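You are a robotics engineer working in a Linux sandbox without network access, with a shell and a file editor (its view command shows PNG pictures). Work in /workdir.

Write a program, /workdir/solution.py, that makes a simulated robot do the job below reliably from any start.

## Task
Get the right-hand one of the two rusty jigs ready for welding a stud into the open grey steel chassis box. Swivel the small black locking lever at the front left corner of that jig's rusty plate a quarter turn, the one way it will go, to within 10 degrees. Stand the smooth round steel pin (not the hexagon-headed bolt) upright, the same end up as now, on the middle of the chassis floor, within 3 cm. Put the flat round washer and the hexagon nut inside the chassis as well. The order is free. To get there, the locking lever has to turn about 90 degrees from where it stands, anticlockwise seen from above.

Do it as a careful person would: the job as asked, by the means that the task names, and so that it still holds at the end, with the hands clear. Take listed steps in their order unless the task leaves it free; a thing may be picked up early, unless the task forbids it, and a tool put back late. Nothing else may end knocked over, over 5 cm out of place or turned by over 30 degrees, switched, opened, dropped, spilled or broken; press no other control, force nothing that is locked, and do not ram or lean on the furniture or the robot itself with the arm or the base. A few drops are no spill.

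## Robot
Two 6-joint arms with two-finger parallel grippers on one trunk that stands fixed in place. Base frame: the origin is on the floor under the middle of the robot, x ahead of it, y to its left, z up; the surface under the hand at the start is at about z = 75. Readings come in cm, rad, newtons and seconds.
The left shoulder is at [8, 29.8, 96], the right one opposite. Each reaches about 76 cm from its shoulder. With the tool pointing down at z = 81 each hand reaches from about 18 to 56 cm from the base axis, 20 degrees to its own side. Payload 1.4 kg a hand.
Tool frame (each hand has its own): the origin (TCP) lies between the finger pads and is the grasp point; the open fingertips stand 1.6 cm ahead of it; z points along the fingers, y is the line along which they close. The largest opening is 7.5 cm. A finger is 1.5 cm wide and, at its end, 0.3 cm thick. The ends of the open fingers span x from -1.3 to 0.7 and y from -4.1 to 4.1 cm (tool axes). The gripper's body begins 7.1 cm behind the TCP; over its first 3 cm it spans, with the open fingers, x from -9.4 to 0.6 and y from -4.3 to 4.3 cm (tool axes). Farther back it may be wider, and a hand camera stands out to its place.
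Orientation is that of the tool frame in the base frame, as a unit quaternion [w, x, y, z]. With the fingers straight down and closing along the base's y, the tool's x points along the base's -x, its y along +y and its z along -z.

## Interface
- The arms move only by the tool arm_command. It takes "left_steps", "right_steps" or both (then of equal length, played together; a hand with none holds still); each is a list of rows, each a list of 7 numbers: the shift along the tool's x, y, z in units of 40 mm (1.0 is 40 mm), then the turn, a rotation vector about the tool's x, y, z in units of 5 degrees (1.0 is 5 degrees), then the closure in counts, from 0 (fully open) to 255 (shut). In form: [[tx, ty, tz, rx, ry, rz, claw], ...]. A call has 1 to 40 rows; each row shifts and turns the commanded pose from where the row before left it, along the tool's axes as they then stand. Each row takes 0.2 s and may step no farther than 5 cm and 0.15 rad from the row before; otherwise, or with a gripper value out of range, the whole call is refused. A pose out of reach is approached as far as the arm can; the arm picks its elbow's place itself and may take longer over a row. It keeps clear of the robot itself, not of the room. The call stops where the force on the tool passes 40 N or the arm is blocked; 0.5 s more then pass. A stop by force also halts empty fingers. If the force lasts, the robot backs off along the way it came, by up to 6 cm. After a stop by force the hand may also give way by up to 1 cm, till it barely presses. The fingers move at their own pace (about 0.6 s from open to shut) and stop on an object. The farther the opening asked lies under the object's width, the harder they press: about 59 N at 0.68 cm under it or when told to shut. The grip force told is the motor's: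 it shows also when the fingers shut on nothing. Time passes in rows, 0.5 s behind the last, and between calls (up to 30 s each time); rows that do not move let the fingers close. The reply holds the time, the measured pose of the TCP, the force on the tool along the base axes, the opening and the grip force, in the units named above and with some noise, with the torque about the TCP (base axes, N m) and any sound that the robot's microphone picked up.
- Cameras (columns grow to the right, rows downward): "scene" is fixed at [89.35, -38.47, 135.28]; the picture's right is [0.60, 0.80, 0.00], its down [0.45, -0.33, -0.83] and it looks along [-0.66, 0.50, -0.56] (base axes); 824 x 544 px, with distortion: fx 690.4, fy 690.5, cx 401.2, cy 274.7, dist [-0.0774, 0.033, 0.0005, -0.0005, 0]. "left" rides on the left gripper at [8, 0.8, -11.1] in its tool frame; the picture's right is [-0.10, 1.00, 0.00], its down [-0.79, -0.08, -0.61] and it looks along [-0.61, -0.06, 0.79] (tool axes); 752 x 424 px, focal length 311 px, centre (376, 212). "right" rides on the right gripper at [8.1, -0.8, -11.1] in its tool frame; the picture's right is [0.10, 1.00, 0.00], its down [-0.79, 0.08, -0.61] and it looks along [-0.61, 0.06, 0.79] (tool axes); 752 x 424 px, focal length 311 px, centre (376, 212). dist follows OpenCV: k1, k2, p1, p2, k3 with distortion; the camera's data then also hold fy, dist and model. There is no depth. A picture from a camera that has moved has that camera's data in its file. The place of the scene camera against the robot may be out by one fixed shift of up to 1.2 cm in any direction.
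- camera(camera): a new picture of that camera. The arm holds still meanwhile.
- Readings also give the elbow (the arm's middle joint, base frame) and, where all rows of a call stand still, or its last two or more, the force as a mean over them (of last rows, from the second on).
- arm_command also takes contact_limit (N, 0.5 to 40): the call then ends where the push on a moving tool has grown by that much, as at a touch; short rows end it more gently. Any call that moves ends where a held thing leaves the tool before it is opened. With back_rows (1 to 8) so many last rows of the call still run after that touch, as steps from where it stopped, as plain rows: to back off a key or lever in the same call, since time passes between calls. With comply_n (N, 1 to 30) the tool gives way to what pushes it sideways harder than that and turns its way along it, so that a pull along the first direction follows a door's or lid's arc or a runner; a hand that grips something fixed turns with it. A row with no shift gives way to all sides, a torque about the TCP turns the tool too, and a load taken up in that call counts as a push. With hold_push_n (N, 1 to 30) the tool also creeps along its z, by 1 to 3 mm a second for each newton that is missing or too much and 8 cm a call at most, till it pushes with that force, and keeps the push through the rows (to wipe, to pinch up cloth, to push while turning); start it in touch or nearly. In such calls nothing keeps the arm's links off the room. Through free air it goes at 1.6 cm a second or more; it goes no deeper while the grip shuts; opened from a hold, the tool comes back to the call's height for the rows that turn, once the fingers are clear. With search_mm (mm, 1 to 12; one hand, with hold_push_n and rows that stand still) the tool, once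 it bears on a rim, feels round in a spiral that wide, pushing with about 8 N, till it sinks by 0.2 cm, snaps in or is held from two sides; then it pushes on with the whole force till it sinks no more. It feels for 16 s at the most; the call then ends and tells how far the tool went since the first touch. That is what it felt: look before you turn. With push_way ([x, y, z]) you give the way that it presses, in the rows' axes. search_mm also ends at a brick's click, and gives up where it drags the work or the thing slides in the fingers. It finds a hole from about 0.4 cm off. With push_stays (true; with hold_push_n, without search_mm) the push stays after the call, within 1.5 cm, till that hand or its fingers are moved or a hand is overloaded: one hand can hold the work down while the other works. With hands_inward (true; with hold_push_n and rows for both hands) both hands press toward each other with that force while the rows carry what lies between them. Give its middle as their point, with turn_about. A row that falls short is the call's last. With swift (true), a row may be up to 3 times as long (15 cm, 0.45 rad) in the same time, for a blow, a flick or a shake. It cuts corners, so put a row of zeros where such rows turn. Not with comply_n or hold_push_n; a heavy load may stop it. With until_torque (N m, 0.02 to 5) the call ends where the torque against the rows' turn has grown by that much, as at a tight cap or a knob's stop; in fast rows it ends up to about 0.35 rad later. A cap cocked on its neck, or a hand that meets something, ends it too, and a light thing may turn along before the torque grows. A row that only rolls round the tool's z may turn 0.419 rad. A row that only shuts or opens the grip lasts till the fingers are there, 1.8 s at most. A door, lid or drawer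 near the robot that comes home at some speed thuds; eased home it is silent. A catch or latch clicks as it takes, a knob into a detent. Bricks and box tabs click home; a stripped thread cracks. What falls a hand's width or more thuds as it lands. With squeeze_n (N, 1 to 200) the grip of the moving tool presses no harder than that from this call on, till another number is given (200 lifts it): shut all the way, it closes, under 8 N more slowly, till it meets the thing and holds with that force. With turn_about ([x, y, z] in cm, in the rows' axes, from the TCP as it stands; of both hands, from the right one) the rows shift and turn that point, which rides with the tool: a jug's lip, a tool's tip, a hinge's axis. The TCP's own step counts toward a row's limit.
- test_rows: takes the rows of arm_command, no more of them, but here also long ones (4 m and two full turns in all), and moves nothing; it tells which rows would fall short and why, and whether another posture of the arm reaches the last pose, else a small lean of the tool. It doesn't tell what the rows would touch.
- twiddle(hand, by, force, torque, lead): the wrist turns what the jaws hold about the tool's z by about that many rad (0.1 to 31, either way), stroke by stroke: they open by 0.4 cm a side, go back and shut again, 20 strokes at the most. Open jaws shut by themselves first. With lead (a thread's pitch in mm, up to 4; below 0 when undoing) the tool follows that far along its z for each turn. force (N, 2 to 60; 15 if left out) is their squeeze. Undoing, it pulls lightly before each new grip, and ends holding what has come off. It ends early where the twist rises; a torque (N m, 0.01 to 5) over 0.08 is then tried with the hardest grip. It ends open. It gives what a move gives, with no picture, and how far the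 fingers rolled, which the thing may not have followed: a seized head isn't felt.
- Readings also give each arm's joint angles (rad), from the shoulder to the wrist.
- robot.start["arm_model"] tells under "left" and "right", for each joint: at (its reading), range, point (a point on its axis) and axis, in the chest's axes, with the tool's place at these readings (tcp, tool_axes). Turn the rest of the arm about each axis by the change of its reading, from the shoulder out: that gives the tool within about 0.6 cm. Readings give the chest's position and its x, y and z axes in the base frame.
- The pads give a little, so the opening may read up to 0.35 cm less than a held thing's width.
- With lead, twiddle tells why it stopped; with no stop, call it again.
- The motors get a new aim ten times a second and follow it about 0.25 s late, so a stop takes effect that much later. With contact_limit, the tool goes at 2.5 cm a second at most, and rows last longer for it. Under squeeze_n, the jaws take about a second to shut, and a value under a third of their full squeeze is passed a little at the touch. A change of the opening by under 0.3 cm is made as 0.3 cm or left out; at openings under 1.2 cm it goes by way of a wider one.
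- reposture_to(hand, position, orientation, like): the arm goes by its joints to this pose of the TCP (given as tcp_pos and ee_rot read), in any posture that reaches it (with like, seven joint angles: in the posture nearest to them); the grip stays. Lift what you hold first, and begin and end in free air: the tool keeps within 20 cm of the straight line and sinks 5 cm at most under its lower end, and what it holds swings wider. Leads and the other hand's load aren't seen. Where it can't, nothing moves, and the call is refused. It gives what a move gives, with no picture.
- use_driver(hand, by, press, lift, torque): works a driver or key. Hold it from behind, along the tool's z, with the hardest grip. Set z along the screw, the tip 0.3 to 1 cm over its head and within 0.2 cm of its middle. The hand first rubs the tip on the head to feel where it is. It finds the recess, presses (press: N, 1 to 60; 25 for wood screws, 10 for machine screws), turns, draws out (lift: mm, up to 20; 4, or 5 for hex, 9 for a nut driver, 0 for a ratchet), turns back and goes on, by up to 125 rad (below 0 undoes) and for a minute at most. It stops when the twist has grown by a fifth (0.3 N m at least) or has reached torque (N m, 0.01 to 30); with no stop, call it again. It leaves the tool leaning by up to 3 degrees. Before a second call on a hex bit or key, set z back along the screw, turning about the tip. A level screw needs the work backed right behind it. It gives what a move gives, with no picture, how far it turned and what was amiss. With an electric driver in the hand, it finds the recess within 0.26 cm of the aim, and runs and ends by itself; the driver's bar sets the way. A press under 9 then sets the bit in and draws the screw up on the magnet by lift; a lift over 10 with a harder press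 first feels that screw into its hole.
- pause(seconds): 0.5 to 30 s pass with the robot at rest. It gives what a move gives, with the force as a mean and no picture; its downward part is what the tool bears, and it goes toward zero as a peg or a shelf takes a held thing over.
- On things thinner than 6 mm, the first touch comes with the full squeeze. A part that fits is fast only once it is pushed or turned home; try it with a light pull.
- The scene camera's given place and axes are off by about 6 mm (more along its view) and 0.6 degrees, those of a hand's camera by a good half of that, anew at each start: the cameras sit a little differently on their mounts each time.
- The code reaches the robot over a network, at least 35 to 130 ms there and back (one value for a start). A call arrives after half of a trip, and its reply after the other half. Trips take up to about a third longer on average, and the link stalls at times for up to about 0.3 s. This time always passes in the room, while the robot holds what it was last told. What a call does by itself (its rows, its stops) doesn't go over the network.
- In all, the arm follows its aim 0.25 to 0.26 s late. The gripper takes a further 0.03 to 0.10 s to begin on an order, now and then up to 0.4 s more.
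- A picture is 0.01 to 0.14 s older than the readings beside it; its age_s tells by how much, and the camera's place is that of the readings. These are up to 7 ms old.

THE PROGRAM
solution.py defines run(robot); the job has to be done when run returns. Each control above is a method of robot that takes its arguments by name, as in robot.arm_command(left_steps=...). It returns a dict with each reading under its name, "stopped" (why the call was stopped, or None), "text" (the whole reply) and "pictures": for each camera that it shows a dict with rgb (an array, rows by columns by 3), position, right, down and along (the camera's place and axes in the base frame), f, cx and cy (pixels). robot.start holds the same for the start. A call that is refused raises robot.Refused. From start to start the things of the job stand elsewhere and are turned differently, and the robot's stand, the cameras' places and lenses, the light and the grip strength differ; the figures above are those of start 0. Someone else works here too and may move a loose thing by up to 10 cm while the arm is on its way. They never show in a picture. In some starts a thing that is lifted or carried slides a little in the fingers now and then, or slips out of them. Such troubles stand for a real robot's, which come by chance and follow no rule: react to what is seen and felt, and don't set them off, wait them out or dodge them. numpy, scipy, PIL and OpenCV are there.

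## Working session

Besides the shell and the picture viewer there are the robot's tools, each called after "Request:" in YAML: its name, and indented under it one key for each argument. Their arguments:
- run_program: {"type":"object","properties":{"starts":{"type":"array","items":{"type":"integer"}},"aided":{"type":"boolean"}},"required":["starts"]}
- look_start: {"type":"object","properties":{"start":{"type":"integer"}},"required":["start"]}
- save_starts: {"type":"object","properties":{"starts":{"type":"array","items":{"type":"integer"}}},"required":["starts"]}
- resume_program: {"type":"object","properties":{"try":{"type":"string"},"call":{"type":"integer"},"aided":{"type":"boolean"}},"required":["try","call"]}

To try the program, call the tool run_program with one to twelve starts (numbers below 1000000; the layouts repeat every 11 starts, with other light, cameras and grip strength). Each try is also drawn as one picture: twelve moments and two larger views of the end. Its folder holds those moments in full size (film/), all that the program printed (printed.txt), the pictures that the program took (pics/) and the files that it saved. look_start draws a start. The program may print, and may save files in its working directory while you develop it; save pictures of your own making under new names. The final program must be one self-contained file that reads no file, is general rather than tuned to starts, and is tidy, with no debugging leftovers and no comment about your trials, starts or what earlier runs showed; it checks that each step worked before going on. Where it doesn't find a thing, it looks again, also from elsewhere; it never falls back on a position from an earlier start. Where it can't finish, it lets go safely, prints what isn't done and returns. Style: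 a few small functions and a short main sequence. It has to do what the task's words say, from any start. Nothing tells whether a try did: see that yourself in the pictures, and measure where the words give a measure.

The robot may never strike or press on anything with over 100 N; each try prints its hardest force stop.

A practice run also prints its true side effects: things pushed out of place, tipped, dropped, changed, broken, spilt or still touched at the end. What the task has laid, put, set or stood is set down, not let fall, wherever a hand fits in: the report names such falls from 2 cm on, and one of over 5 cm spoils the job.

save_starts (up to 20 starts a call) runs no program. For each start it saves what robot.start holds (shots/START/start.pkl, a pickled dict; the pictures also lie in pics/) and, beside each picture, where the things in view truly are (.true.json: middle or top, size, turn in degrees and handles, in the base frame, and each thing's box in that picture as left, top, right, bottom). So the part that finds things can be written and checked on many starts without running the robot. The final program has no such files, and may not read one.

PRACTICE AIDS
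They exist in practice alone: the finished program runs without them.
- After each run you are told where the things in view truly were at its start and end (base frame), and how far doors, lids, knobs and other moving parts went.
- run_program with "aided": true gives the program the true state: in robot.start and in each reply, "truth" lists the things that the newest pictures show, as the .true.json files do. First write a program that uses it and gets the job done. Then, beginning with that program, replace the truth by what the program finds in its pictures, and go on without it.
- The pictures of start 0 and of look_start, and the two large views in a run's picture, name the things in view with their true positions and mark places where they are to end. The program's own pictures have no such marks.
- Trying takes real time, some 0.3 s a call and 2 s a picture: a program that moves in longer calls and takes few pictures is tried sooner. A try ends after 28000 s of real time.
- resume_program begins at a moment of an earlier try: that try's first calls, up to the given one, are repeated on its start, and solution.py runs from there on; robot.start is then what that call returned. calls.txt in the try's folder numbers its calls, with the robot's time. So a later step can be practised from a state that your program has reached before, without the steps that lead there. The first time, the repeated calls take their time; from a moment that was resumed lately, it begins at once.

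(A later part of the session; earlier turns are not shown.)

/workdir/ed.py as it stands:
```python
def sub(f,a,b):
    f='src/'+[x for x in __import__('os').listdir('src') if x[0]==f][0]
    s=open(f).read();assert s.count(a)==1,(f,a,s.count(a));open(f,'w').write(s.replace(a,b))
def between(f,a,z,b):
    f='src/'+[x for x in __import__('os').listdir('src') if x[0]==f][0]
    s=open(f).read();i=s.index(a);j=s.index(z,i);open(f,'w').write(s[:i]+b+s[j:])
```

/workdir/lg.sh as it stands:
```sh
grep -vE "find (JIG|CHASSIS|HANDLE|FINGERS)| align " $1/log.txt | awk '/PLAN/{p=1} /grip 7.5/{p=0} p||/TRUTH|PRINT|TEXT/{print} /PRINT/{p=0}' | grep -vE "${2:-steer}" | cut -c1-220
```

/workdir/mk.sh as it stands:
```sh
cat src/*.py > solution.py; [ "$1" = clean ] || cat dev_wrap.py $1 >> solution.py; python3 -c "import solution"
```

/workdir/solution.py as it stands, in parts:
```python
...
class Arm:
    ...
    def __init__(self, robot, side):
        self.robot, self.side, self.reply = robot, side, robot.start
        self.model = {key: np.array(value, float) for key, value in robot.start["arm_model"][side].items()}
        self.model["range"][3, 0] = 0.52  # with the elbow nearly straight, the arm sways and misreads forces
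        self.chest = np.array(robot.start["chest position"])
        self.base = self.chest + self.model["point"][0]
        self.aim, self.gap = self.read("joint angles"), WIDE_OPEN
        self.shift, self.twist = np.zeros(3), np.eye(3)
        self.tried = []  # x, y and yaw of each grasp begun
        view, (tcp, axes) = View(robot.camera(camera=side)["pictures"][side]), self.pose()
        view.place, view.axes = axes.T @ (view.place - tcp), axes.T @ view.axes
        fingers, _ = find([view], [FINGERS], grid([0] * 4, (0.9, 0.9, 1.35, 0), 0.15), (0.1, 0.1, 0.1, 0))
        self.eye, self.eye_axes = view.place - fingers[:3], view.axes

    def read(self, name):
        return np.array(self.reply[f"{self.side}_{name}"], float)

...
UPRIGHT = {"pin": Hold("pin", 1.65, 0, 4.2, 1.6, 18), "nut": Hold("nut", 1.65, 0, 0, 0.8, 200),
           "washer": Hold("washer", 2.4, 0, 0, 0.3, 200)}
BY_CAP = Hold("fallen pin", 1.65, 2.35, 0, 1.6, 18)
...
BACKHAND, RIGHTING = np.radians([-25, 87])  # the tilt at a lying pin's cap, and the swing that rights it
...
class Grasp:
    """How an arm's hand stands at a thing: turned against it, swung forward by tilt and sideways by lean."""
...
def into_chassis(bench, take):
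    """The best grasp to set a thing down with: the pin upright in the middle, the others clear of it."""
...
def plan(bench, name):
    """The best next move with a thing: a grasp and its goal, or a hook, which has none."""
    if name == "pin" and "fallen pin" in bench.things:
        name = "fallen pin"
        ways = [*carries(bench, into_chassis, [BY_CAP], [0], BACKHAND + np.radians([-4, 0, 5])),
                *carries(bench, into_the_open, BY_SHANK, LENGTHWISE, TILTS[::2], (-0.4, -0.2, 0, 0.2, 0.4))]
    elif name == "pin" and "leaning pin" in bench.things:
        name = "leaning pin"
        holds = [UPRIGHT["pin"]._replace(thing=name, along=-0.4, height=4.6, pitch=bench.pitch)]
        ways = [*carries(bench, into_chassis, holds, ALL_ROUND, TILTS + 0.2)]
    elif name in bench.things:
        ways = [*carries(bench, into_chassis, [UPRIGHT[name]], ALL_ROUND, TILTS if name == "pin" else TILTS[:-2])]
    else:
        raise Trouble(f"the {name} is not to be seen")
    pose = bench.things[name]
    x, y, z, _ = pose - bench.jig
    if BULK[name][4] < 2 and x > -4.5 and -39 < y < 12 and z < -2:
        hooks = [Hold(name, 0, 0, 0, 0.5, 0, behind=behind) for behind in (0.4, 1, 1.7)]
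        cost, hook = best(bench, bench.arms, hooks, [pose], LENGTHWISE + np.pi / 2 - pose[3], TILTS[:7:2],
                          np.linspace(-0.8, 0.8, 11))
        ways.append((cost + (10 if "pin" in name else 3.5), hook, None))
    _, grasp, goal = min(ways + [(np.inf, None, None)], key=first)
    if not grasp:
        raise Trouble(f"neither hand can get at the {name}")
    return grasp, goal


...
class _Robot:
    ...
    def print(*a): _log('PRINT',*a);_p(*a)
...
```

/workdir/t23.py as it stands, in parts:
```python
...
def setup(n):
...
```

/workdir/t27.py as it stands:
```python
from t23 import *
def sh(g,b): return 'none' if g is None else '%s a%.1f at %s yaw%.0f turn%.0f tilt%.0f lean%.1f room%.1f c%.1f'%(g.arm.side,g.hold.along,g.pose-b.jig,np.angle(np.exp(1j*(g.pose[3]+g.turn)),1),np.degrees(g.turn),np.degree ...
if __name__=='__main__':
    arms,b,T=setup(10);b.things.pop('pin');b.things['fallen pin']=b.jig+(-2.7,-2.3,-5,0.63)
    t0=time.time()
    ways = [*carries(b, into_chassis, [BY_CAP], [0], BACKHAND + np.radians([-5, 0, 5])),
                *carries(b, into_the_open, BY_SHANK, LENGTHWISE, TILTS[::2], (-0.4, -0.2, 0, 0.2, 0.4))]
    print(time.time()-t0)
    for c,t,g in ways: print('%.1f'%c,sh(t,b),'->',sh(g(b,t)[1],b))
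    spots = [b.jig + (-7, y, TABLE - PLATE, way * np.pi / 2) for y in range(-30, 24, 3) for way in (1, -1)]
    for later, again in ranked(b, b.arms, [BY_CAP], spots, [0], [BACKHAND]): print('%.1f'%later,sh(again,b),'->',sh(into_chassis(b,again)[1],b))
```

Request:
run_program:
  starts: [11,12,13,14,15,17,19,21]
  aided: true

```text
start 11: the program ran to its end; ended at 1012 s after 430 calls; force stops 0; side effects: stop pin tipped; picture: runs/036_start11/film.png
truly, at the start (base frame, cm): locking lever middle [34.8, 13.1, 82.6], turned to 0.0 degrees (shut 0.0, open 90.0); stop pin middle [29.0, 9.2, 77.9], turned 123.0 degrees; steel chassis middle [49.5, -1.5, 84.6], turned -90.0 degrees; washer middle [28.9, 35.1, 75.1], turned -120.0 degrees; nut middle [26.5, 21.3, 75.4], turned 113.0 degrees; right swing clamp arm middle [47.6, -22.4, 90.5], turned to 0.0 degrees (shut 0.0, open 90.0); right swing clamp rod middle [51.6, -22.4, 87.3], slid to 0.0 (shut 0.0, open 1.2); air tube offcut middle [44.2, -38.8, 75.3], turned -90.0 degrees; start box lead middle [26.5, -31.0, 74.4]; steel strip middle [55.4, -36.7, 75.1], turned -72.0 degrees; left swing clamp arm middle [48.5, 20.0, 91.7], turned to 0.0 degrees (shut 0.0, open 90.0); red start button middle [51.1, -49.2, 82.8], slid to -0.0 (shut 0.0, open 0.4); left swing clamp rod middle [46.2, 20.0, 87.5], slid to 0.0 (shut 0.0, open 3.0); start button box middle [50.4, -48.5, 78.9], turned -48.0 degrees; bolt middle [28.0, -6.2, 75.9], turned -90.0 degrees; foot switch middle [33.6, 54.6, 79.3], turned -90.0 degrees
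truly, at the end (base frame, cm): locking lever middle [34.8, 13.1, 82.6], turned to 0.0 degrees (shut 0.0, open 90.0); stop pin middle [27.6, 28.9, 75.7], turned -180.0 degrees; steel chassis middle [49.5, -1.5, 84.6], turned -90.0 degrees; washer middle [28.9, 35.1, 75.1], turned -120.0 degrees; nut middle [26.5, 21.3, 75.4], turned 113.0 degrees; start box lead middle [26.5, -31.0, 74.4]; left swing clamp rod middle [46.2, 20.0, 87.5], slid to 0.0 (shut 0.0, open 3.0); left swing clamp arm middle [48.5, 20.0, 91.7], turned to 0.0 degrees (shut 0.0, open 90.0); right swing clamp arm middle [47.6, -22.4, 90.5], turned to 0.0 degrees (shut 0.0, open 90.0); bolt middle [28.0, -6.2, 75.9], turned -90.0 degrees; foot switch middle [33.6, 54.6, 79.3], turned -90.0 degrees; pedal lead middle [25.6, 38.9, 66.1]; right swing clamp rod middle [51.6, -22.4, 87.3], slid to 0.0 (shut 0.0, open 1.2); air tube offcut middle [44.2, -38.8, 75.3], turned -90.0 degrees; rear jig near clamp rod middle [52.9, 52.1, 88.3], slid to 0.0 (shut 0.0, open 2.5); rear jig near clamp arm middle [52.9, 54.4, 92.7], turned to 0.0 degrees (shut 0.0, open 90.0)
truly, parts that move: locking lever turns from 0 (shut) to 90 (open) degrees: 0 at the start, 0 to 0 on the way, 0 at the end; right swing clamp arm turns from 0 (shut) to 90 (open) degrees: 0 at the start, 0 to 0 on the way, 0 at the end; right swing clamp rod slides from 0 (shut) to 12 (open) mm: 0 at the start, 0 to 0 on the way, 0 at the end; left swing clamp arm turns from 0 (shut) to 90 (open) degrees: 0 at the start, 0 to 0 on the way, 0 at the end; red start button slides from 0 (shut) to 4 (open) mm: -0 at the start, -0 to -0 on the way, -0 at the end; left swing clamp rod slides from 0 (shut) to 30 (open) mm: 0 at the start, 0 to 0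 on the way, 0 at the end; rear jig near clamp rod slides from 0 (shut) to 25 (open) mm: 0 at the start, 0 to 0 on the way, 0 at the end; rear jig near clamp arm turns from 0 (shut) to 90 (open) degrees: 0 at the start, 0 to 0 on the way, 0 at the end
the left arm was stopped: stopped in row 9 (left hand): the held thing left the tool; the commanded pose is now the measured one
the left arm was stopped: stopped in row 6 (left hand): the held thing left the tool; the commanded pose is now the measured one
the hand does not get down to the pin

start 12: the program ran to its end; ended at 1002 s after 426 calls; force stops 0; side effects: stop pin tipped; picture: runs/036_start12/film.png
truly, at the start (base frame, cm): locking lever middle [34.8, 8.1, 82.6], turned to 0.0 degrees (shut 0.0, open 90.0); stop pin middle [31.2, -4.1, 77.9], turned 66.0 degrees; steel chassis middle [49.5, -6.5, 84.6], turned -90.0 degrees; washer middle [33.5, 27.6, 75.1], turned 77.0 degrees; nut middle [26.0, -12.8, 75.4], turned -55.0 degrees; start box lead middle [26.5, -36.0, 74.4]; left swing clamp rod middle [46.2, 15.0, 87.5], slid to 0.0 (shut 0.0, open 3.0); right swing clamp arm middle [47.6, -27.4, 90.5], turned to 0.0 degrees (shut 0.0, open 90.0); bolt middle [28.0, -19.3, 75.9], turned -90.0 degrees; left swing clamp arm middle [48.5, 15.0, 91.7], turned to 0.0 degrees (shut 0.0, open 90.0); right swing clamp rod middle [51.6, -27.4, 87.3], slid to 0.0 (shut 0.0, open 1.2); rear jig near clamp rod middle [52.9, 47.1, 88.3], slid to 0.0 (shut 0.0, open 2.5); foot switch middle [33.6, 49.6, 79.3], turned -90.0 degrees; air tube offcut middle [44.2, -43.8, 75.3], turned -90.0 degrees; rear jig near clamp arm middle [52.9, 49.4, 92.7], turned to 0.0 degrees (shut 0.0,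 open 90.0); pedal lead middle [25.6, 33.9, 66.1]
truly, at the end (base frame, cm): locking lever middle [34.8, 8.1, 82.6], turned to 0.0 degrees (shut 0.0, open 90.0); stop pin middle [27.5, 24.1, 75.7], turned 1.0 degrees; steel chassis middle [49.5, -6.5, 84.6], turned -90.0 degrees; washer middle [33.5, 27.6, 75.1], turned 77.0 degrees; nut middle [26.0, -12.8, 75.4], turned -55.0 degrees; start box lead middle [26.5, -36.0, 74.4]; bolt middle [28.0, -19.3, 75.9], turned -90.0 degrees; right swing clamp arm middle [47.6, -27.4, 90.5], turned to 0.0 degrees (shut 0.0, open 90.0); foot switch middle [33.6, 49.6, 79.3], turned -90.0 degrees; left swing clamp rod middle [46.2, 15.0, 87.5], slid to 0.0 (shut 0.0, open 3.0); left swing clamp arm middle [48.5, 15.0, 91.7], turned to 0.0 degrees (shut 0.0, open 90.0); right swing clamp rod middle [51.6, -27.4, 87.3], slid to 0.0 (shut 0.0, open 1.2); pedal lead middle [25.6, 33.9, 66.1]; air tube offcut middle [44.2, -43.8, 75.3], turned -90.0 degrees; rear jig near clamp arm middle [52.9, 49.4, 92.7], turned to 0.0 degrees (shut 0.0, open 90.0); rear jig near clamp rod middle [52.9, 47.1, 88.3], slid to 0.0 (shut 0.0, open 2.5)
truly, parts that move: locking lever turns from 0 (shut) to 90 (open) degrees: 0 at the start, 0 to 0 on the way, 0 at the end; left swing clamp rod slides from 0 (shut) to 30 (open) mm: 0 at the start, 0 to 0 on the way, 0 at the end; right swing clamp arm turns from 0 (shut) to 90 (open) degrees: 0 at the start, 0 to 0 on the way, 0 at the end; left swing clamp arm turns from 0 (shut) to 90 (open) degrees: 0 at the start, 0 to 0 on the way, 0 at the end; right swing clamp rod slides from 0 (shut) to 12 (open) mm: 0 at the start, 0 to 0 on the way, 0 at the end; rear jig near clamp rod slides from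 0 (shut) to 25 (open) mm: 0 at the start, 0 to 0 on the way, 0 at the end; rear jig near clamp arm turns from 0 (shut) to 90 (open) degrees: 0 at the start, 0 to 0 on the way, 0 at the end; red start button slides from 0 (shut) to 4 (open) mm: -0 at the start, -0 to -0 on the way, -0 at the end
the hand does not get down to the pin
the hand does not get down to the pin
the left arm was stopped: stopped in row 2 (left hand): the arm was blocked; the commanded pose is now the measured one

start 13: the program ran to its end; ended at 333 s after 137 calls; force stops 0; side effects: stop pin tipped; stop pin is still touched; stop pin was dropped, not set down; stop pin was let fall 65 cm into its place; picture: runs/036_start13/film.png
truly, at the start (base frame, cm): locking lever middle [34.8, 13.1, 82.6], turned to 0.0 degrees (shut 0.0, open 90.0); stop pin middle [28.5, -8.9, 77.9], turned -62.0 degrees; steel chassis middle [49.5, -1.5, 84.6], turned -90.0 degrees; washer middle [39.1, 31.0, 75.1], turned 103.0 degrees; nut middle [27.4, -2.9, 75.4], turned 147.0 degrees; right swing clamp arm middle [47.6, -22.4, 90.5], turned to 0.0 degrees (shut 0.0, open 90.0); right swing clamp rod middle [51.6, -22.4, 87.3], slid to 0.0 (shut 0.0, open 1.2); air tube offcut middle [44.2, -38.8, 75.3], turned -90.0 degrees; start box lead middle [26.5, -31.0, 74.4]; steel strip middle [55.4, -36.7, 75.1], turned -72.0 degrees; red start button middle [51.1, -49.2, 82.8], slid to -0.0 (shut 0.0, open 0.4); bolt middle [28.0, -15.7, 75.9], turned -90.0 degrees; left swing clamp arm middle [48.5, 20.0, 91.7], turned to 0.0 degrees (shut 0.0, open 90.0); start button box middle [50.4, -48.5, 78.9], turned -48.0 degrees; left swing clamp rod middle [46.2, 20.0, 87.5], slid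 to 0.0 (shut 0.0, open 3.0); hammer middle [47.8, -72.0, 76.5], turned -105.0 degrees
truly, at the end (base frame, cm): locking lever middle [34.8, 13.1, 82.6], turned to 0.0 degrees (shut 0.0, open 90.0); steel chassis middle [49.5, -1.5, 84.6], turned -90.0 degrees; washer middle [39.1, 31.0, 75.1], turned 103.0 degrees; nut middle [27.4, -2.9, 75.4], turned 147.0 degrees; start box lead middle [26.5, -31.0, 74.4]; bolt middle [28.0, -15.7, 75.9], turned -90.0 degrees; right swing clamp arm middle [47.6, -22.4, 90.5], turned to 0.0 degrees (shut 0.0, open 90.0); left swing clamp rod middle [46.2, 20.0, 87.5], slid to 0.0 (shut 0.0, open 3.0); left swing clamp arm middle [48.5, 20.0, 91.7], turned to 0.0 degrees (shut 0.0, open 90.0); right swing clamp rod middle [51.6, -22.4, 87.3], slid to 0.0 (shut 0.0, open 1.2); foot switch middle [33.6, 54.6, 79.3], turned -90.0 degrees; pedal lead middle [25.6, 38.9, 66.1]; air tube offcut middle [44.2, -38.8, 75.3], turned -90.0 degrees; red start button middle [51.1, -49.2, 82.8], slid to -0.0 (shut 0.0, open 0.4); earth lead middle [25.9, 4.1, 67.6]; start button box middle [50.4, -48.5, 78.9], turned -48.0 degrees
truly, parts that move: locking lever turns from 0 (shut) to 90 (open) degrees: 0 at the start, 0 to 0 on the way, 0 at the end; right swing clamp arm turns from 0 (shut) to 90 (open) degrees: 0 at the start, 0 to 0 on the way, 0 at the end; right swing clamp rod slides from 0 (shut) to 12 (open) mm: 0 at the start, 0 to 0 on the way, 0 at the end; red start button slides from 0 (shut) to 4 (open) mm: -0 at the start, -0 to -0 on the way, -0 at the end; left swing clamp arm turns from 0 (shut) to 90 (open) degrees: 0 at the start, 0 to 0 on the way, 0 at the end; left swing clamp rod slides from 0 (shut) to 30 (open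) mm: 0 at the start, 0 to 0 on the way, 0 at the end; rear jig near clamp rod slides from 0 (shut) to 25 (open) mm: 0 at the start, 0 to 0 on the way, 0 at the end; rear jig near clamp arm turns from 0 (shut) to 90 (open) degrees: 0 at the start, 0 to 0 on the way, 0 at the end
neither hand can get at the fallen pin
neither hand can get at the fallen pin

start 14: the program ran to its end; ended at 313 s after 136 calls; force stops 0; side effects: stop pin tipped; stop pin was dropped, not set down; stop pin was let fall 8 cm into its place; picture: runs/036_start14/film.png
truly, at the start (base frame, cm): locking lever middle [34.8, 8.1, 82.6], turned to 0.0 degrees (shut 0.0, open 90.0); stop pin middle [32.1, -5.0, 77.9], turned 115.0 degrees; steel chassis middle [49.5, -6.5, 84.6], turned -90.0 degrees; washer middle [27.1, 23.1, 75.1], turned -127.0 degrees; nut middle [27.5, 10.7, 75.4], turned 34.0 degrees; start box lead middle [26.5, -36.0, 74.4]; left swing clamp rod middle [46.2, 15.0, 87.5], slid to 0.0 (shut 0.0, open 3.0); right swing clamp arm middle [47.6, -27.4, 90.5], turned to 0.0 degrees (shut 0.0, open 90.0); left swing clamp arm middle [48.5, 15.0, 91.7], turned to 0.0 degrees (shut 0.0, open 90.0); right swing clamp rod middle [51.6, -27.4, 87.3], slid to 0.0 (shut 0.0, open 1.2); rear jig near clamp rod middle [52.9, 47.1, 88.3], slid to 0.0 (shut 0.0, open 2.5); foot switch middle [33.6, 49.6, 79.3], turned -90.0 degrees; bolt middle [28.0, -11.8, 75.9], turned -90.0 degrees; air tube offcut middle [44.2, -43.8, 75.3], turned -90.0 degrees; rear jig near clamp arm middle [52.9, 49.4, 92.7], turned to 0.0 degrees (shut 0.0, open 90.0); pedal lead middle [25.6, 33.9, 66.1]
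truly, at the end (base frame, cm): locking lever middle [34.8, 8.1, 82.6], turned to 0.0 degrees (shut 0.0, open 90.0); stop pin middle [35.1, -3.1, 75.7], turned 100.0 degrees; steel chassis middle [49.5, -6.5, 84.6], turned -90.0 degrees; washer middle [27.1, 23.1, 75.1], turned -127.0 degrees; nut middle [27.5, 10.7, 75.4], turned 34.0 degrees; start box lead middle [26.5, -36.0, 74.4]; right swing clamp arm middle [47.6, -27.4, 90.5], turned to 0.0 degrees (shut 0.0, open 90.0); bolt middle [28.0, -11.8, 75.9], turned -90.0 degrees; foot switch middle [33.6, 49.6, 79.3], turned -90.0 degrees; left swing clamp rod middle [46.2, 15.0, 87.5], slid to 0.0 (shut 0.0, open 3.0); left swing clamp arm middle [48.5, 15.0, 91.7], turned to 0.0 degrees (shut 0.0, open 90.0); right swing clamp rod middle [51.6, -27.4, 87.3], slid to 0.0 (shut 0.0, open 1.2); pedal lead middle [25.6, 33.9, 66.1]; air tube offcut middle [44.2, -43.8, 75.3], turned -90.0 degrees; red start button middle [51.1, -54.2, 82.8], slid to -0.0 (shut 0.0, open 0.4); earth lead middle [25.9, -0.9, 67.6]
truly, parts that move: locking lever turns from 0 (shut) to 90 (open) degrees: 0 at the start, 0 to 0 on the way, 0 at the end; left swing clamp rod slides from 0 (shut) to 30 (open) mm: 0 at the start, 0 to 0 on the way, 0 at the end; right swing clamp arm turns from 0 (shut) to 90 (open) degrees: 0 at the start, 0 to 0 on the way, 0 at the end; left swing clamp arm turns from 0 (shut) to 90 (open) degrees: 0 at the start, 0 to 0 on the way, 0 at the end; right swing clamp rod slides from 0 (shut) to 12 (open) mm: 0 at the start, 0 to 0 on the way, 0 at the end; rear jig near clamp rod slides from 0 (shut) to 25 (open) mm: 0 at the start, 0 to 0 on the way, 0 at the end; rear jig near clamp arm turns from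 0 (shut) to 90 (open) degrees: 0 at the start, 0 to 0 on the way, 0 at the end; red start button slides from 0 (shut) to 4 (open) mm: -0 at the start, -0 to -0 on the way, -0 at the end
the pin is not to be seen
the pin is not to be seen

start 15: the program ran to its end; ended at 549 s after 240 calls; force stops 0; side effects: none; picture: runs/036_start15/film.png
truly, at the start (base frame, cm): locking lever middle [34.8, 8.1, 82.6], turned to 0.0 degrees (shut 0.0, open 90.0); stop pin middle [31.5, -17.1, 77.9], turned -53.0 degrees; steel chassis middle [49.5, -6.5, 84.6], turned -90.0 degrees; washer middle [29.3, 18.9, 75.1], turned -90.0 degrees; nut middle [25.2, 14.7, 75.4], turned 57.0 degrees; start box lead middle [26.5, -36.0, 74.4]; left swing clamp rod middle [46.2, 15.0, 87.5], slid to 0.0 (shut 0.0, open 3.0); right swing clamp arm middle [47.6, -27.4, 90.5], turned to 0.0 degrees (shut 0.0, open 90.0); left swing clamp arm middle [48.5, 15.0, 91.7], turned to 0.0 degrees (shut 0.0, open 90.0); bolt middle [28.0, -14.5, 75.9], turned -90.0 degrees; right swing clamp rod middle [51.6, -27.4, 87.3], slid to 0.0 (shut 0.0, open 1.2); rear jig near clamp rod middle [52.9, 47.1, 88.3], slid to 0.0 (shut 0.0, open 2.5); foot switch middle [33.6, 49.6, 79.3], turned -90.0 degrees; air tube offcut middle [44.2, -43.8, 75.3], turned -90.0 degrees; rear jig near clamp arm middle [52.9, 49.4, 92.7], turned to 0.0 degrees (shut 0.0, open 90.0); pedal lead middle [25.6, 33.9, 66.1]
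truly, at the end (base frame, cm): locking lever middle [34.8, 8.1, 82.6], turned to 0.0 degrees (shut 0.0, open 90.0); stop pin middle [51.6, -5.8, 83.1], turned 155.0 degrees; steel chassis middle [49.5, -6.5, 84.6], turned -90.0 degrees; washer middle [29.3, 18.9, 75.1], turned -90.0 degrees; nut middle [25.2, 14.7, 75.4], turned 57.0 degrees; start box lead middle [26.5, -36.0, 74.4]; right swing clamp arm middle [47.6, -27.4, 90.5], turned to 0.0 degrees (shut 0.0, open 90.0); bolt middle [28.4, -13.9, 75.9], turned -82.0 degrees; foot switch middle [33.6, 49.6, 79.3], turned -90.0 degrees; left swing clamp rod middle [46.2, 15.0, 87.5], slid to 0.0 (shut 0.0, open 3.0); left swing clamp arm middle [48.5, 15.0, 91.7], turned to 0.0 degrees (shut 0.0, open 90.0); pedal lead middle [25.6, 33.9, 66.1]; right swing clamp rod middle [51.6, -27.4, 87.3], slid to 0.0 (shut 0.0, open 1.2); air tube offcut middle [44.2, -43.8, 75.3], turned -90.0 degrees; rear jig near clamp rod middle [52.9, 47.1, 88.3], slid to 0.0 (shut 0.0, open 2.5); rear jig near clamp arm middle [52.9, 49.4, 92.7], turned to 0.0 degrees (shut 0.0, open 90.0)
truly, parts that move: locking lever turns from 0 (shut) to 90 (open) degrees: 0 at the start, 0 to 0 on the way, 0 at the end; left swing clamp rod slides from 0 (shut) to 30 (open) mm: 0 at the start, 0 to 0 on the way, 0 at the end; right swing clamp arm turns from 0 (shut) to 90 (open) degrees: 0 at the start, 0 to 0 on the way, 0 at the end; left swing clamp arm turns from 0 (shut) to 90 (open) degrees: 0 at the start, 0 to 0 on the way, 0 at the end; right swing clamp rod slides from 0 (shut) to 12 (open) mm: 0 at the start, 0 to 0 on the way, 0 at the end; rear jig near clamp rod slides from 0 (shut) to 25 (open) mm: 0 at the start, 0 to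 0 on the way, 0 at the end; rear jig near clamp arm turns from 0 (shut) to 90 (open) degrees: 0 at the start, 0 to 0 on the way, 0 at the end; red start button slides from 0 (shut) to 4 (open) mm: -0 at the start, -0 to -0 on the way, -0 at the end

start 17: the program ran to its end; ended at 516 s after 230 calls; force stops 0; side effects: none; picture: runs/036_start17/film.png
truly, at the start (base frame, cm): locking lever middle [34.8, 13.1, 82.6], turned to 0.0 degrees (shut 0.0, open 90.0); stop pin middle [28.0, 14.7, 77.9], turned 160.0 degrees; steel chassis middle [49.5, -1.5, 84.6], turned -90.0 degrees; washer middle [25.7, 28.7, 75.1], turned 54.0 degrees; nut middle [27.1, 19.8, 75.4], turned 113.0 degrees; right swing clamp arm middle [47.6, -22.4, 90.5], turned to 0.0 degrees (shut 0.0, open 90.0); right swing clamp rod middle [51.6, -22.4, 87.3], slid to 0.0 (shut 0.0, open 1.2); air tube offcut middle [44.2, -38.8, 75.3], turned -90.0 degrees; start box lead middle [26.5, -31.0, 74.4]; steel strip middle [55.4, -36.7, 75.1], turned -72.0 degrees; red start button middle [51.1, -49.2, 82.8], slid to -0.0 (shut 0.0, open 0.4); left swing clamp arm middle [48.5, 20.0, 91.7], turned to 0.0 degrees (shut 0.0, open 90.0); start button box middle [50.4, -48.5, 78.9], turned -48.0 degrees; left swing clamp rod middle [46.2, 20.0, 87.5], slid to 0.0 (shut 0.0, open 3.0); bolt middle [28.0, 1.0, 75.9], turned -90.0 degrees; hammer middle [47.8, -72.0, 76.5], turned -105.0 degrees
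truly, at the end (base frame, cm): locking lever middle [34.8, 13.1, 82.6], turned to 0.0 degrees (shut 0.0, open 90.0); stop pin middle [49.8, -2.1, 83.1], turned -101.0 degrees; steel chassis middle [49.5, -1.5, 84.6], turned -90.0 degrees; washer middle [25.7, 28.7, 75.1], turned 54.0 degrees; nut middle [27.1, 19.8, 75.4], turned 113.0 degrees; start box lead middle [26.5, -31.0, 74.4]; right swing clamp arm middle [47.6, -22.4, 90.5], turned to 0.0 degrees (shut 0.0, open 90.0); left swing clamp rod middle [46.2, 20.0, 87.5], slid to 0.0 (shut 0.0, open 3.0); left swing clamp arm middle [48.5, 20.0, 91.7], turned to 0.0 degrees (shut 0.0, open 90.0); right swing clamp rod middle [51.6, -22.4, 87.3], slid to 0.0 (shut 0.0, open 1.2); foot switch middle [33.6, 54.6, 79.3], turned -90.0 degrees; air tube offcut middle [44.2, -38.8, 75.3], turned -90.0 degrees; pedal lead middle [25.6, 38.9, 66.1]; bolt middle [28.0, 1.0, 75.9], turned -90.0 degrees; red start button middle [51.1, -49.2, 82.8], slid to -0.0 (shut 0.0, open 0.4); rear jig near clamp rod middle [52.9, 52.1, 88.3], slid to 0.0 (shut 0.0, open 2.5)
truly, parts that move: locking lever turns from 0 (shut) to 90 (open) degrees: 0 at the start, 0 to 0 on the way, 0 at the end; right swing clamp arm turns from 0 (shut) to 90 (open) degrees: 0 at the start, 0 to 0 on the way, 0 at the end; right swing clamp rod slides from 0 (shut) to 12 (open) mm: 0 at the start, 0 to 0 on the way, 0 at the end; red start button slides from 0 (shut) to 4 (open) mm: -0 at the start, -0 to -0 on the way, -0 at the end; left swing clamp arm turns from 0 (shut) to 90 (open) degrees: 0 at the start, 0 to 0 on the way, 0 at the end; left swing clamp rod slides from 0 (shut) to 30 (open) mm: 0 at the start, 0 to 0 on the way, 0 at the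 end; rear jig near clamp rod slides from 0 (shut) to 25 (open) mm: 0 at the start, 0 to 0 on the way, 0 at the end; rear jig near clamp arm turns from 0 (shut) to 90 (open) degrees: 0 at the start, 0 to 0 on the way, 0 at the end

start 19: the program ran to its end; ended at 529 s after 241 calls; force stops 0; side effects: none; picture: runs/036_start19/film.png
truly, at the start (base frame, cm): locking lever middle [34.8, 13.1, 82.6], turned to 0.0 degrees (shut 0.0, open 90.0); stop pin middle [29.5, 19.5, 77.9], turned 22.0 degrees; steel chassis middle [49.5, -1.5, 84.6], turned -90.0 degrees; washer middle [37.8, 33.7, 75.1], turned 135.0 degrees; nut middle [25.7, 23.9, 75.4], turned 82.0 degrees; right swing clamp arm middle [47.6, -22.4, 90.5], turned to 0.0 degrees (shut 0.0, open 90.0); right swing clamp rod middle [51.6, -22.4, 87.3], slid to 0.0 (shut 0.0, open 1.2); air tube offcut middle [44.2, -38.8, 75.3], turned -90.0 degrees; start box lead middle [26.5, -31.0, 74.4]; steel strip middle [55.4, -36.7, 75.1], turned -72.0 degrees; red start button middle [51.1, -49.2, 82.8], slid to -0.0 (shut 0.0, open 0.4); left swing clamp arm middle [48.5, 20.0, 91.7], turned to 0.0 degrees (shut 0.0, open 90.0); left swing clamp rod middle [46.2, 20.0, 87.5], slid to 0.0 (shut 0.0, open 3.0); start button box middle [50.4, -48.5, 78.9], turned -48.0 degrees; bolt middle [28.0, -2.9, 75.9], turned -90.0 degrees; hammer middle [47.8, -72.0, 76.5], turned -105.0 degrees
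truly, at the end (base frame, cm): locking lever middle [34.8, 13.1, 82.6], turned to 0.0 degrees (shut 0.0, open 90.0); stop pin middle [50.9, -1.9, 83.1], turned -89.0 degrees; steel chassis middle [49.5, -1.5, 84.6], turned -90.0 degrees; washer middle [37.8, 33.7, 75.1], turned 135.0 degrees; nut middle [25.7, 23.9, 75.4], turned 82.0 degrees; start box lead middle [26.5, -31.0, 74.4]; right swing clamp arm middle [47.6, -22.4, 90.5], turned to 0.0 degrees (shut 0.0, open 90.0); left swing clamp rod middle [46.2, 20.0, 87.5], slid to 0.0 (shut 0.0, open 3.0); left swing clamp arm middle [48.5, 20.0, 91.7], turned to 0.0 degrees (shut 0.0, open 90.0); right swing clamp rod middle [51.6, -22.4, 87.3], slid to 0.0 (shut 0.0, open 1.2); foot switch middle [33.6, 54.6, 79.3], turned -90.0 degrees; pedal lead middle [25.6, 38.9, 66.1]; air tube offcut middle [44.2, -38.8, 75.3], turned -90.0 degrees; bolt middle [28.0, -2.9, 75.9], turned -90.0 degrees; red start button middle [51.1, -49.2, 82.8], slid to -0.0 (shut 0.0, open 0.4); rear jig near clamp rod middle [52.9, 52.1, 88.3], slid to 0.0 (shut 0.0, open 2.5)
truly, parts that move: locking lever turns from 0 (shut) to 90 (open) degrees: 0 at the start, 0 to 0 on the way, 0 at the end; right swing clamp arm turns from 0 (shut) to 90 (open) degrees: 0 at the start, 0 to 0 on the way, 0 at the end; right swing clamp rod slides from 0 (shut) to 12 (open) mm: 0 at the start, 0 to 0 on the way, 0 at the end; red start button slides from 0 (shut) to 4 (open) mm: -0 at the start, -0 to -0 on the way, -0 at the end; left swing clamp arm turns from 0 (shut) to 90 (open) degrees: 0 at the start, 0 to 0 on the way, 0 at the end; left swing clamp rod slides from 0 (shut) to 30 (open) mm: 0 at the start, 0 to 0 on the way, 0 at the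 end; rear jig near clamp rod slides from 0 (shut) to 25 (open) mm: 0 at the start, 0 to 0 on the way, 0 at the end; rear jig near clamp arm turns from 0 (shut) to 90 (open) degrees: 0 at the start, 0 to 0 on the way, 0 at the end

start 21: the program ran to its end; ended at 518 s after 237 calls; force stops 0; side effects: none; picture: runs/036_start21/film.png
truly, at the start (base frame, cm): locking lever middle [29.8, 8.1, 82.6], turned to 0.0 degrees (shut 0.0, open 90.0); stop pin middle [24.4, 3.7, 77.9], turned 47.0 degrees; steel chassis middle [44.5, -6.5, 84.6], turned -90.0 degrees; washer middle [24.5, 29.1, 75.1], turned -157.0 degrees; nut middle [22.8, 14.9, 75.4], turned -169.0 degrees; right swing clamp arm middle [42.6, -27.4, 90.5], turned to 0.0 degrees (shut 0.0, open 90.0); right swing clamp rod middle [46.6, -27.4, 87.3], slid to 0.0 (shut 0.0, open 1.2); start box lead middle [21.5, -36.0, 74.4]; air tube offcut middle [39.2, -43.8, 75.3], turned -90.0 degrees; left swing clamp arm middle [43.5, 15.0, 91.7], turned to 0.0 degrees (shut 0.0, open 90.0); left swing clamp rod middle [41.2, 15.0, 87.5], slid to 0.0 (shut 0.0, open 3.0); steel strip middle [50.4, -41.7, 75.1], turned -72.0 degrees; bolt middle [23.0, -6.6, 75.9], turned -90.0 degrees; red start button middle [46.1, -54.2, 82.8], slid to -0.0 (shut 0.0, open 0.4); start button box middle [45.4, -53.5, 78.9], turned -48.0 degrees; earth lead middle [20.9, -0.9, 67.6]
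truly, at the end (base frame, cm): locking lever middle [29.8, 8.1, 82.6], turned to 0.0 degrees (shut 0.0, open 90.0); stop pin middle [45.9, -7.0, 83.1], turned -34.0 degrees; steel chassis middle [44.5, -6.5, 84.6], turned -90.0 degrees; washer middle [24.5, 29.1, 75.1], turned -157.0 degrees; nut middle [22.8, 14.9, 75.4], turned -169.0 degrees; right swing clamp arm middle [42.6, -27.4, 90.5], turned to 0.0 degrees (shut 0.0, open 90.0); start box lead middle [21.5, -36.0, 74.4]; left swing clamp rod middle [41.2, 15.0, 87.5], slid to 0.0 (shut 0.0, open 3.0); left swing clamp arm middle [43.5, 15.0, 91.7], turned to 0.0 degrees (shut 0.0, open 90.0); right swing clamp rod middle [46.6, -27.4, 87.3], slid to 0.0 (shut 0.0, open 1.2); foot switch middle [28.6, 49.6, 79.3], turned -90.0 degrees; bolt middle [23.0, -6.6, 75.9], turned -90.0 degrees; pedal lead middle [20.6, 33.9, 66.1]; air tube offcut middle [39.2, -43.8, 75.3], turned -90.0 degrees; red start button middle [46.1, -54.2, 82.8], slid to -0.0 (shut 0.0, open 0.4); steel strip middle [50.4, -41.7, 75.1], turned -72.0 degrees
truly, parts that move: locking lever turns from 0 (shut) to 90 (open) degrees: 0 at the start, 0 to 0 on the way, 0 at the end; right swing clamp arm turns from 0 (shut) to 90 (open) degrees: 0 at the start, 0 to 0 on the way, 0 at the end; right swing clamp rod slides from 0 (shut) to 12 (open) mm: 0 at the start, 0 to 0 on the way, 0 at the end; left swing clamp arm turns from 0 (shut) to 90 (open) degrees: 0 at the start, 0 to 0 on the way, 0 at the end; left swing clamp rod slides from 0 (shut) to 30 (open) mm: 0 at the start, 0 to 0 on the way, 0 at the end; red start button slides from 0 (shut) to 4 (open) mm: -0 at the start, -0 to -0 on the way, -0 at the end; rear jig near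 clamp rod slides from 0 (shut) to 25 (open) mm: 0 at the start, 0 to 0 on the way, 0 at the end; rear jig near clamp arm turns from 0 (shut) to 90 (open) degrees: 0 at the start, 0 to 0 on the way, 0 at the end
```

```bash
cd /workdir && for s in 11 12; do echo == $s; sh lg.sh runs/036_start$s "steer|look|press|TRUTH (nut|washer|lock)|not to be|STOPPED|grip [1-7]" | awk '$1>48' | sed "s/'size.*tilt/tilt/; s/fallen pin/fp/g; s/ b0.0//g;s/  */ /g" | cut -c1-150; done
```

```text
== 11
 54 TRUTH stop pin {'centre': [30.3, 14.2, 75.7], tilt': 87, 'foot_top_z': [74.8, 76.7]}
 91 PLAN left fp a-1.2 at [-4.52 1.53 -5. 1.39] yaw-100 turn180 tilt0 lean0.2 room1.0 cost 1.9 -> left fp a-1.2 at [-7. 18. -5. -1.57] yaw90 turn180 t
 96 find fp [29.78 14.2 75. 1.37] 0.88 
 98 find fp [29.77 13.99 75. 1.37] 0.65 
105 sink True
106 find fp [29.8 13.68 74.85 1.45] -0.05 
107 grip 0.0 -> 1.12 19.6 [29.53 12.93 76.64]
108 grip 0.0 -> 1.12 19.9 [29.53 12.93 76.64]
109 PRINT the left arm was stopped: stopped in row 9 (left hand): the held thing left the tool; the commanded pose is now the measured one
117 TRUTH stop pin {'centre': [30.2, 10.2, 75.7], tilt': 87, 'foot_top_z': [74.8, 76.7]}
154 PLAN left fp a0.0 at [-4.63 -2.52 -5. 1.33] yaw-104 turn180 tilt20 lean0.4 room1.1 cost 2.6 -> left fp a0.0 at [-7. 18. -5. -1.57] yaw90 turn180 t
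159 find fp [29.66 9.94 75. 1.32] 0.9 
161 find fp [29.71 9.88 75. 1.32] 0.77 
170 sink True
171 find fp [29.67 9.24 74.83 1.36] 0.28 
172 grip 0.0 -> 1.09 20.6 [29.5 10.36 76.76]
173 grip 0.0 -> 1.09 21.9 [29.51 10.36 76.76]
185 sink True
196 TRUTH stop pin {'centre': [27.2, 29.6, 75.7], tilt': 87, 'foot_top_z': [74.8, 76.7]}
233 PLAN left fp a2.4 at [-7.6 17.62 -5. -1.55] yaw-89 turn0 tilt-25 lean0.0 room1.4 cost 1.6 -> left pin a0.0 at [ 14.68 -13.94 0.25 0. ] yaw-5 turn3
238 find fp [26.7 29.45 75. -1.53] 0.78 
240 find fp [26.61 29.21 75. -1.55] 0.81 
248 sink True
249 find fp [26.49 29.37 74.5 -1.53] 0.94 
255 sink True
256 find fp [26.48 29.28 74.52 -1.53] 0.91 
257 grip 0.0 -> 1.84 14.7 [26.77 27.35 76.21]
258 grip 0.0 -> 1.84 14.7 [26.77 27.36 76.21]
259 PRINT the left arm was stopped: stopped in row 6 (left hand): the held thing left the tool; the commanded pose is now the measured one
267 TRUTH stop pin {'centre': [27.3, 30.0, 75.7], tilt': 87, 'foot_top_z': [74.8, 76.7]}
304 PLAN left fp a2.4 at [-7.54 17.97 -5. -1.47] yaw-84 turn0 tilt-29 lean0.0 room0.7 cost 3.1 -> left pin a0.0 at [ 14.68 -13.72 0.25 0. ] yaw0 turn0
309 find fp [26.66 30.55 75. -1.46] 0.8 
311 find fp [26.47 30.53 75. -1.46] 0.81 
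314 sink True
314 PRINT the hand does not get down to the pin
359 PLAN left fp a0.0 at [-7.41 17.56 -5. -1.42] yaw98 turn180 tilt0 lean0.0 room1.9 cost 1.0 -> left fp a0.0 at [-7. 18. -5. -1.57] yaw90 turn180 til
364 find fp [27.24 31.7 75. -1.46] 0.86 
366 find fp [27.33 31.9 75. -1.45] 0.71 
372 sink True
373 find fp [27.39 31.83 75.12 -1.53] -0.16 
374 grip 0.0 -> 1.14 12.3 [27.49 31.71 76.71]
375 grip 0.0 -> 1.14 12.0 [27.49 31.71 76.71]
382 sink True
393 TRUTH stop pin {'centre': [27.6, 28.9, 75.7], tilt': 87, 'foot_top_z': [74.8, 76.7]}
== 12
 54 TRUTH stop pin {'centre': [31.6, -8.5, 75.7], tilt': 87, 'foot_top_z': [74.4, 77.1]}
 91 PLAN left fp a0.0 at [ -3.06 -15.44 -5. -1.86] yaw-106 turn0 tilt10 lean0.4 room0.4 cost 4.0 -> left fp a0.0 at [-7. 18. -5. -1.57] yaw-90 turn0 t
 96 find fp [31.29 -8.9 75. -1.87] 0.88 
 98 find fp [31.17 -9.15 75. -1.87] 0.82 
108 sink True
109 find fp [31.53 -8.76 74.99 -1.88] 0.43 
110 grip 0.0 -> 1.1 19.9 [31.04 -9.25 77.21]
111 grip 0.0 -> 1.1 20.1 [31.05 -9.25 77.21]
120 sink True
131 TRUTH stop pin {'centre': [27.2, 25.2, 75.7], tilt': 87, 'foot_top_z': [74.8, 76.7]}
168 PLAN left fp a2.4 at [-7.47 17.99 -5. 4.8 ] yaw-85 turn0 tilt-29 lean0.0 room0.8 cost 2.1 -> left pin a0.0 at [ 14.71 -13.95 0.25 0. ] yaw-5 turn3
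173 find fp [27.13 25.27 75. 4.77] 0.79 
175 find fp [26.98 25.36 75. 4.77] 0.83 
181 sink True
181 PRINT the hand does not get down to the pin
189 TRUTH stop pin {'centre': [27.3, 25.2, 75.7], tilt': 87, 'foot_top_z': [74.8, 76.7]}
226 PLAN left fp a2.4 at [-7.4 17.99 -5. -1.46] yaw-84 turn0 tilt-29 lean0.0 room0.5 cost 3.7 -> left pin a0.0 at [ 14.77 -13.95 0.25 0. ] yaw-5 turn3
231 find fp [27.07 25.2 75. -1.49] 0.81 
233 find fp [26.81 25.25 75. -1.49] 0.84 
242 sink True
243 find fp [26.65 25.49 74.45 -1.51] 0.9 
247 sink True
248 find fp [26.87 25.76 74.93 -1.51] 0.88 
251 sink True
251 PRINT the hand does not get down to the pin
259 TRUTH stop pin {'centre': [27.2, 25.2, 75.7], tilt': 87, 'foot_top_z': [74.8, 76.7]}
296 PLAN left fp a2.4 at [-7.49 18.23 -5. -1.47] yaw-84 turn0 tilt-29 lean0.0 room0.7 cost 4.2 -> left pin a0.0 at [ 14.79 -13.94 0.25 0. ] yaw-5 turn
301 find fp [26.98 25.35 75. -1.49] 0.8 
303 find fp [26.86 25.39 75. -1.49] 0.84 
309 PRINT the left arm was stopped: stopped in row 2 (left hand): the arm was blocked; the commanded pose is now the measured one
317 TRUTH stop pin {'centre': [27.3, 25.2, 75.7], tilt': 87, 'foot_top_z': [74.8, 76.7]}
354 PLAN left fp a0.0 at [-7.47 17.98 -5. -1.42] yaw99 turn180 tilt0 lean0.0 room2.5 cost 1.0 -> left fp a0.0 at [-7. 18. -5. -1.57] yaw90 turn180 til
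359 find fp [27.35 26.13 75. -1.46] 0.85 
361 find fp [27.29 26.24 75. -1.46] 0.77 
367 sink True
368 find fp [26.92 26.2 75.19 -1.36] -0.18 
369 grip 0.0 -> 1.12 18.0 [27.4 26.05 76.78]
370 grip 0.0 -> 1.12 17.6 [27.4 26.05 76.78]
378 sink True
389 TRUTH stop pin {'centre': [27.5, 24.1, 75.7], tilt': 87, 'foot_top_z': [74.8, 76.7]}
```

```bash
cd /workdir && python3 - <<'E'
from ed import *
sub('f','BACKHAND + np.radians([-4, 0, 5])','[BACKHAND, BACKHAND + 0.08]')
sub('f','''    _, grasp, goal = min(ways + [(np.inf, None, None)], key=first)
    if not grasp:
''','''    cost, grasp, goal = min(ways, key=first, default=(np.inf, None, None))
    if cost == np.inf:
''')
sub('d','self.tried = []  # x, y and yaw of each grasp begun','self.tried = []  # the grasps begun')
sub('f','[UPRIGHT["pin"]._replace','[UPRIGHT["pin"]._replace')
E
sh mk.sh clean; wc -l solution.py; awk 'length>118{print FILENAME": "FNR": "length}' solution.py; python3 -m pyflakes solution.py 2>&1 | head; python3 - <<'E'
import ast,re
s=open('/workdir/solution.py').read();t=ast.parse(s)
for n in ast.walk(t):
    if isinstance(n,ast.FunctionDef):
        if n.end_lineno-n.lineno>19: print('long',n.name,n.end_lineno-n.lineno+1)
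        if len(re.findall(r'\b'+n.name+r'\b',s))<2: print('unused',n.name)
for n in set(re.findall(r'\b[A-Z_]{3,}\b',s)):
    if len(re.findall(r'\b'+n+r'\b',s))<2: print('unused',n)
E
sed -i 's/BACKHAND + np.radians(\[-5, 0, 5\])/[BACKHAND]/' t27.py
cat > t39.py <<'E'
from t27 import *
for n in (0,1,7,9,10):
    arms,b,T=setup(n);b.things.pop('pin')
    for a in arms:
        for t in (BACKHAND,BACKHAND+.08):
            c,g=into_chassis(b,Grasp(a,BY_CAP,b.jig,0,t));print(n,a.side,round(c,1),end=' | ')
    print()
E
python3 t39.py
```

```text
916 solution.py
solution.py: 135: 119
python3.13: No module named pyflakes
long plan 25
long level 23
long survey 21
unused ZXY
0 left 2.6 | 0 left 3.3 | 0 right 2.5 | 0 right 3.2 | 
1 left 2.6 | 1 left 3.4 | 1 right 2.4 | 1 right 3.1 | 
7 left 2.7 | 7 left 3.4 | 7 right 2.4 | 7 right 3.1 | 
9 left 2.7 | 9 left 3.4 | 9 right 2.3 | 9 right 2.9 | 
10 left 2.6 | 10 left 3.3 | 10 right 2.3 | 10 right 3.0 | 
```

```bash
cd /workdir && ls && wc -l solution.py && python3 -c "import solution; print('ok')" && head -40 solution.py
```

```text
H.py
armlib.py
ba.py
cr.py
cr2.py
dev_collect.py
dev_wrap.py
ed.py
fallen.pkl
fl.py
kin.py
lg.sh
lib.py
ly.py
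man.py
mk.sh
mont.py
moves.py
ortho.py
pics
runs
shots
solution.py
src
src_old
start0
t0.py
t1.py
t10.py
t11.py
t12.py
t13.py
t14.py
t15.py
t16.py
t17.py
t18.py
t19.py
t2.py
t20.py
t21.py
t22.py
t23.py
t24.py
t25.py
t26.py
t27.py
t28.py
t29.py
t3.py
t30.py
t31.py
t32.py
t33.py
t34.py
t35.py
t36.py
t37.py
t38.py
t39.py
t4.py
t5.py
t6.py
t7.py
t8.py
t9.py
v
vis.py
vis2.py
x1.py
x2.py
x3.py
x4.py
x5.py
x6.py
x7.py
x8.py
x9.py
zm.py
916 solution.py
ok
"""Get the right-hand welding jig ready: pin, nut and washer into the chassis, locking lever turned.

Things are found by matching their outlines to the edges in several pictures. Each picture is
first levelled by the bench's straight edges and placed by the jig, which also tells how far the
hand truly is from where its motors read. Lengths are in cm; a pose is (x, y, z of the foot, yaw).
"""
from collections import namedtuple
from functools import cache
from itertools import product, starmap
from operator import itemgetter

import cv2
import numpy as np
from scipy.spatial.transform import Rotation

TABLE, PLATE, FLOOR = 75.0, 80.0, 80.25  # heights of the bench, the rusty plate, the chassis floor
CLEAR, TRAVEL = 94.0, 100.0              # heights at which a carried thing and an empty hand travel
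WIDE_OPEN = 7.5
UP = np.array([0.0, 0.0, 1.0])
first = itemgetter(0)


class Trouble(Exception):
    """A step did not go as it should."""


def spin(rotvec):
    return Rotation.from_rotvec(rotvec).as_matrix()


def facing(yaw, tilt, lean=0.0):
    """Tool axes with the fingers down, swung forward by tilt toward yaw and sideways by lean."""
    return Rotation.from_euler("ZXY", [yaw, lean, np.pi - tilt]).as_matrix()


def beside(pose, x, y, z=0.0):
    """A point given in a thing's own axes."""
    return pose[:3] + spin(UP * pose[3]) @ (x, y, z)
```

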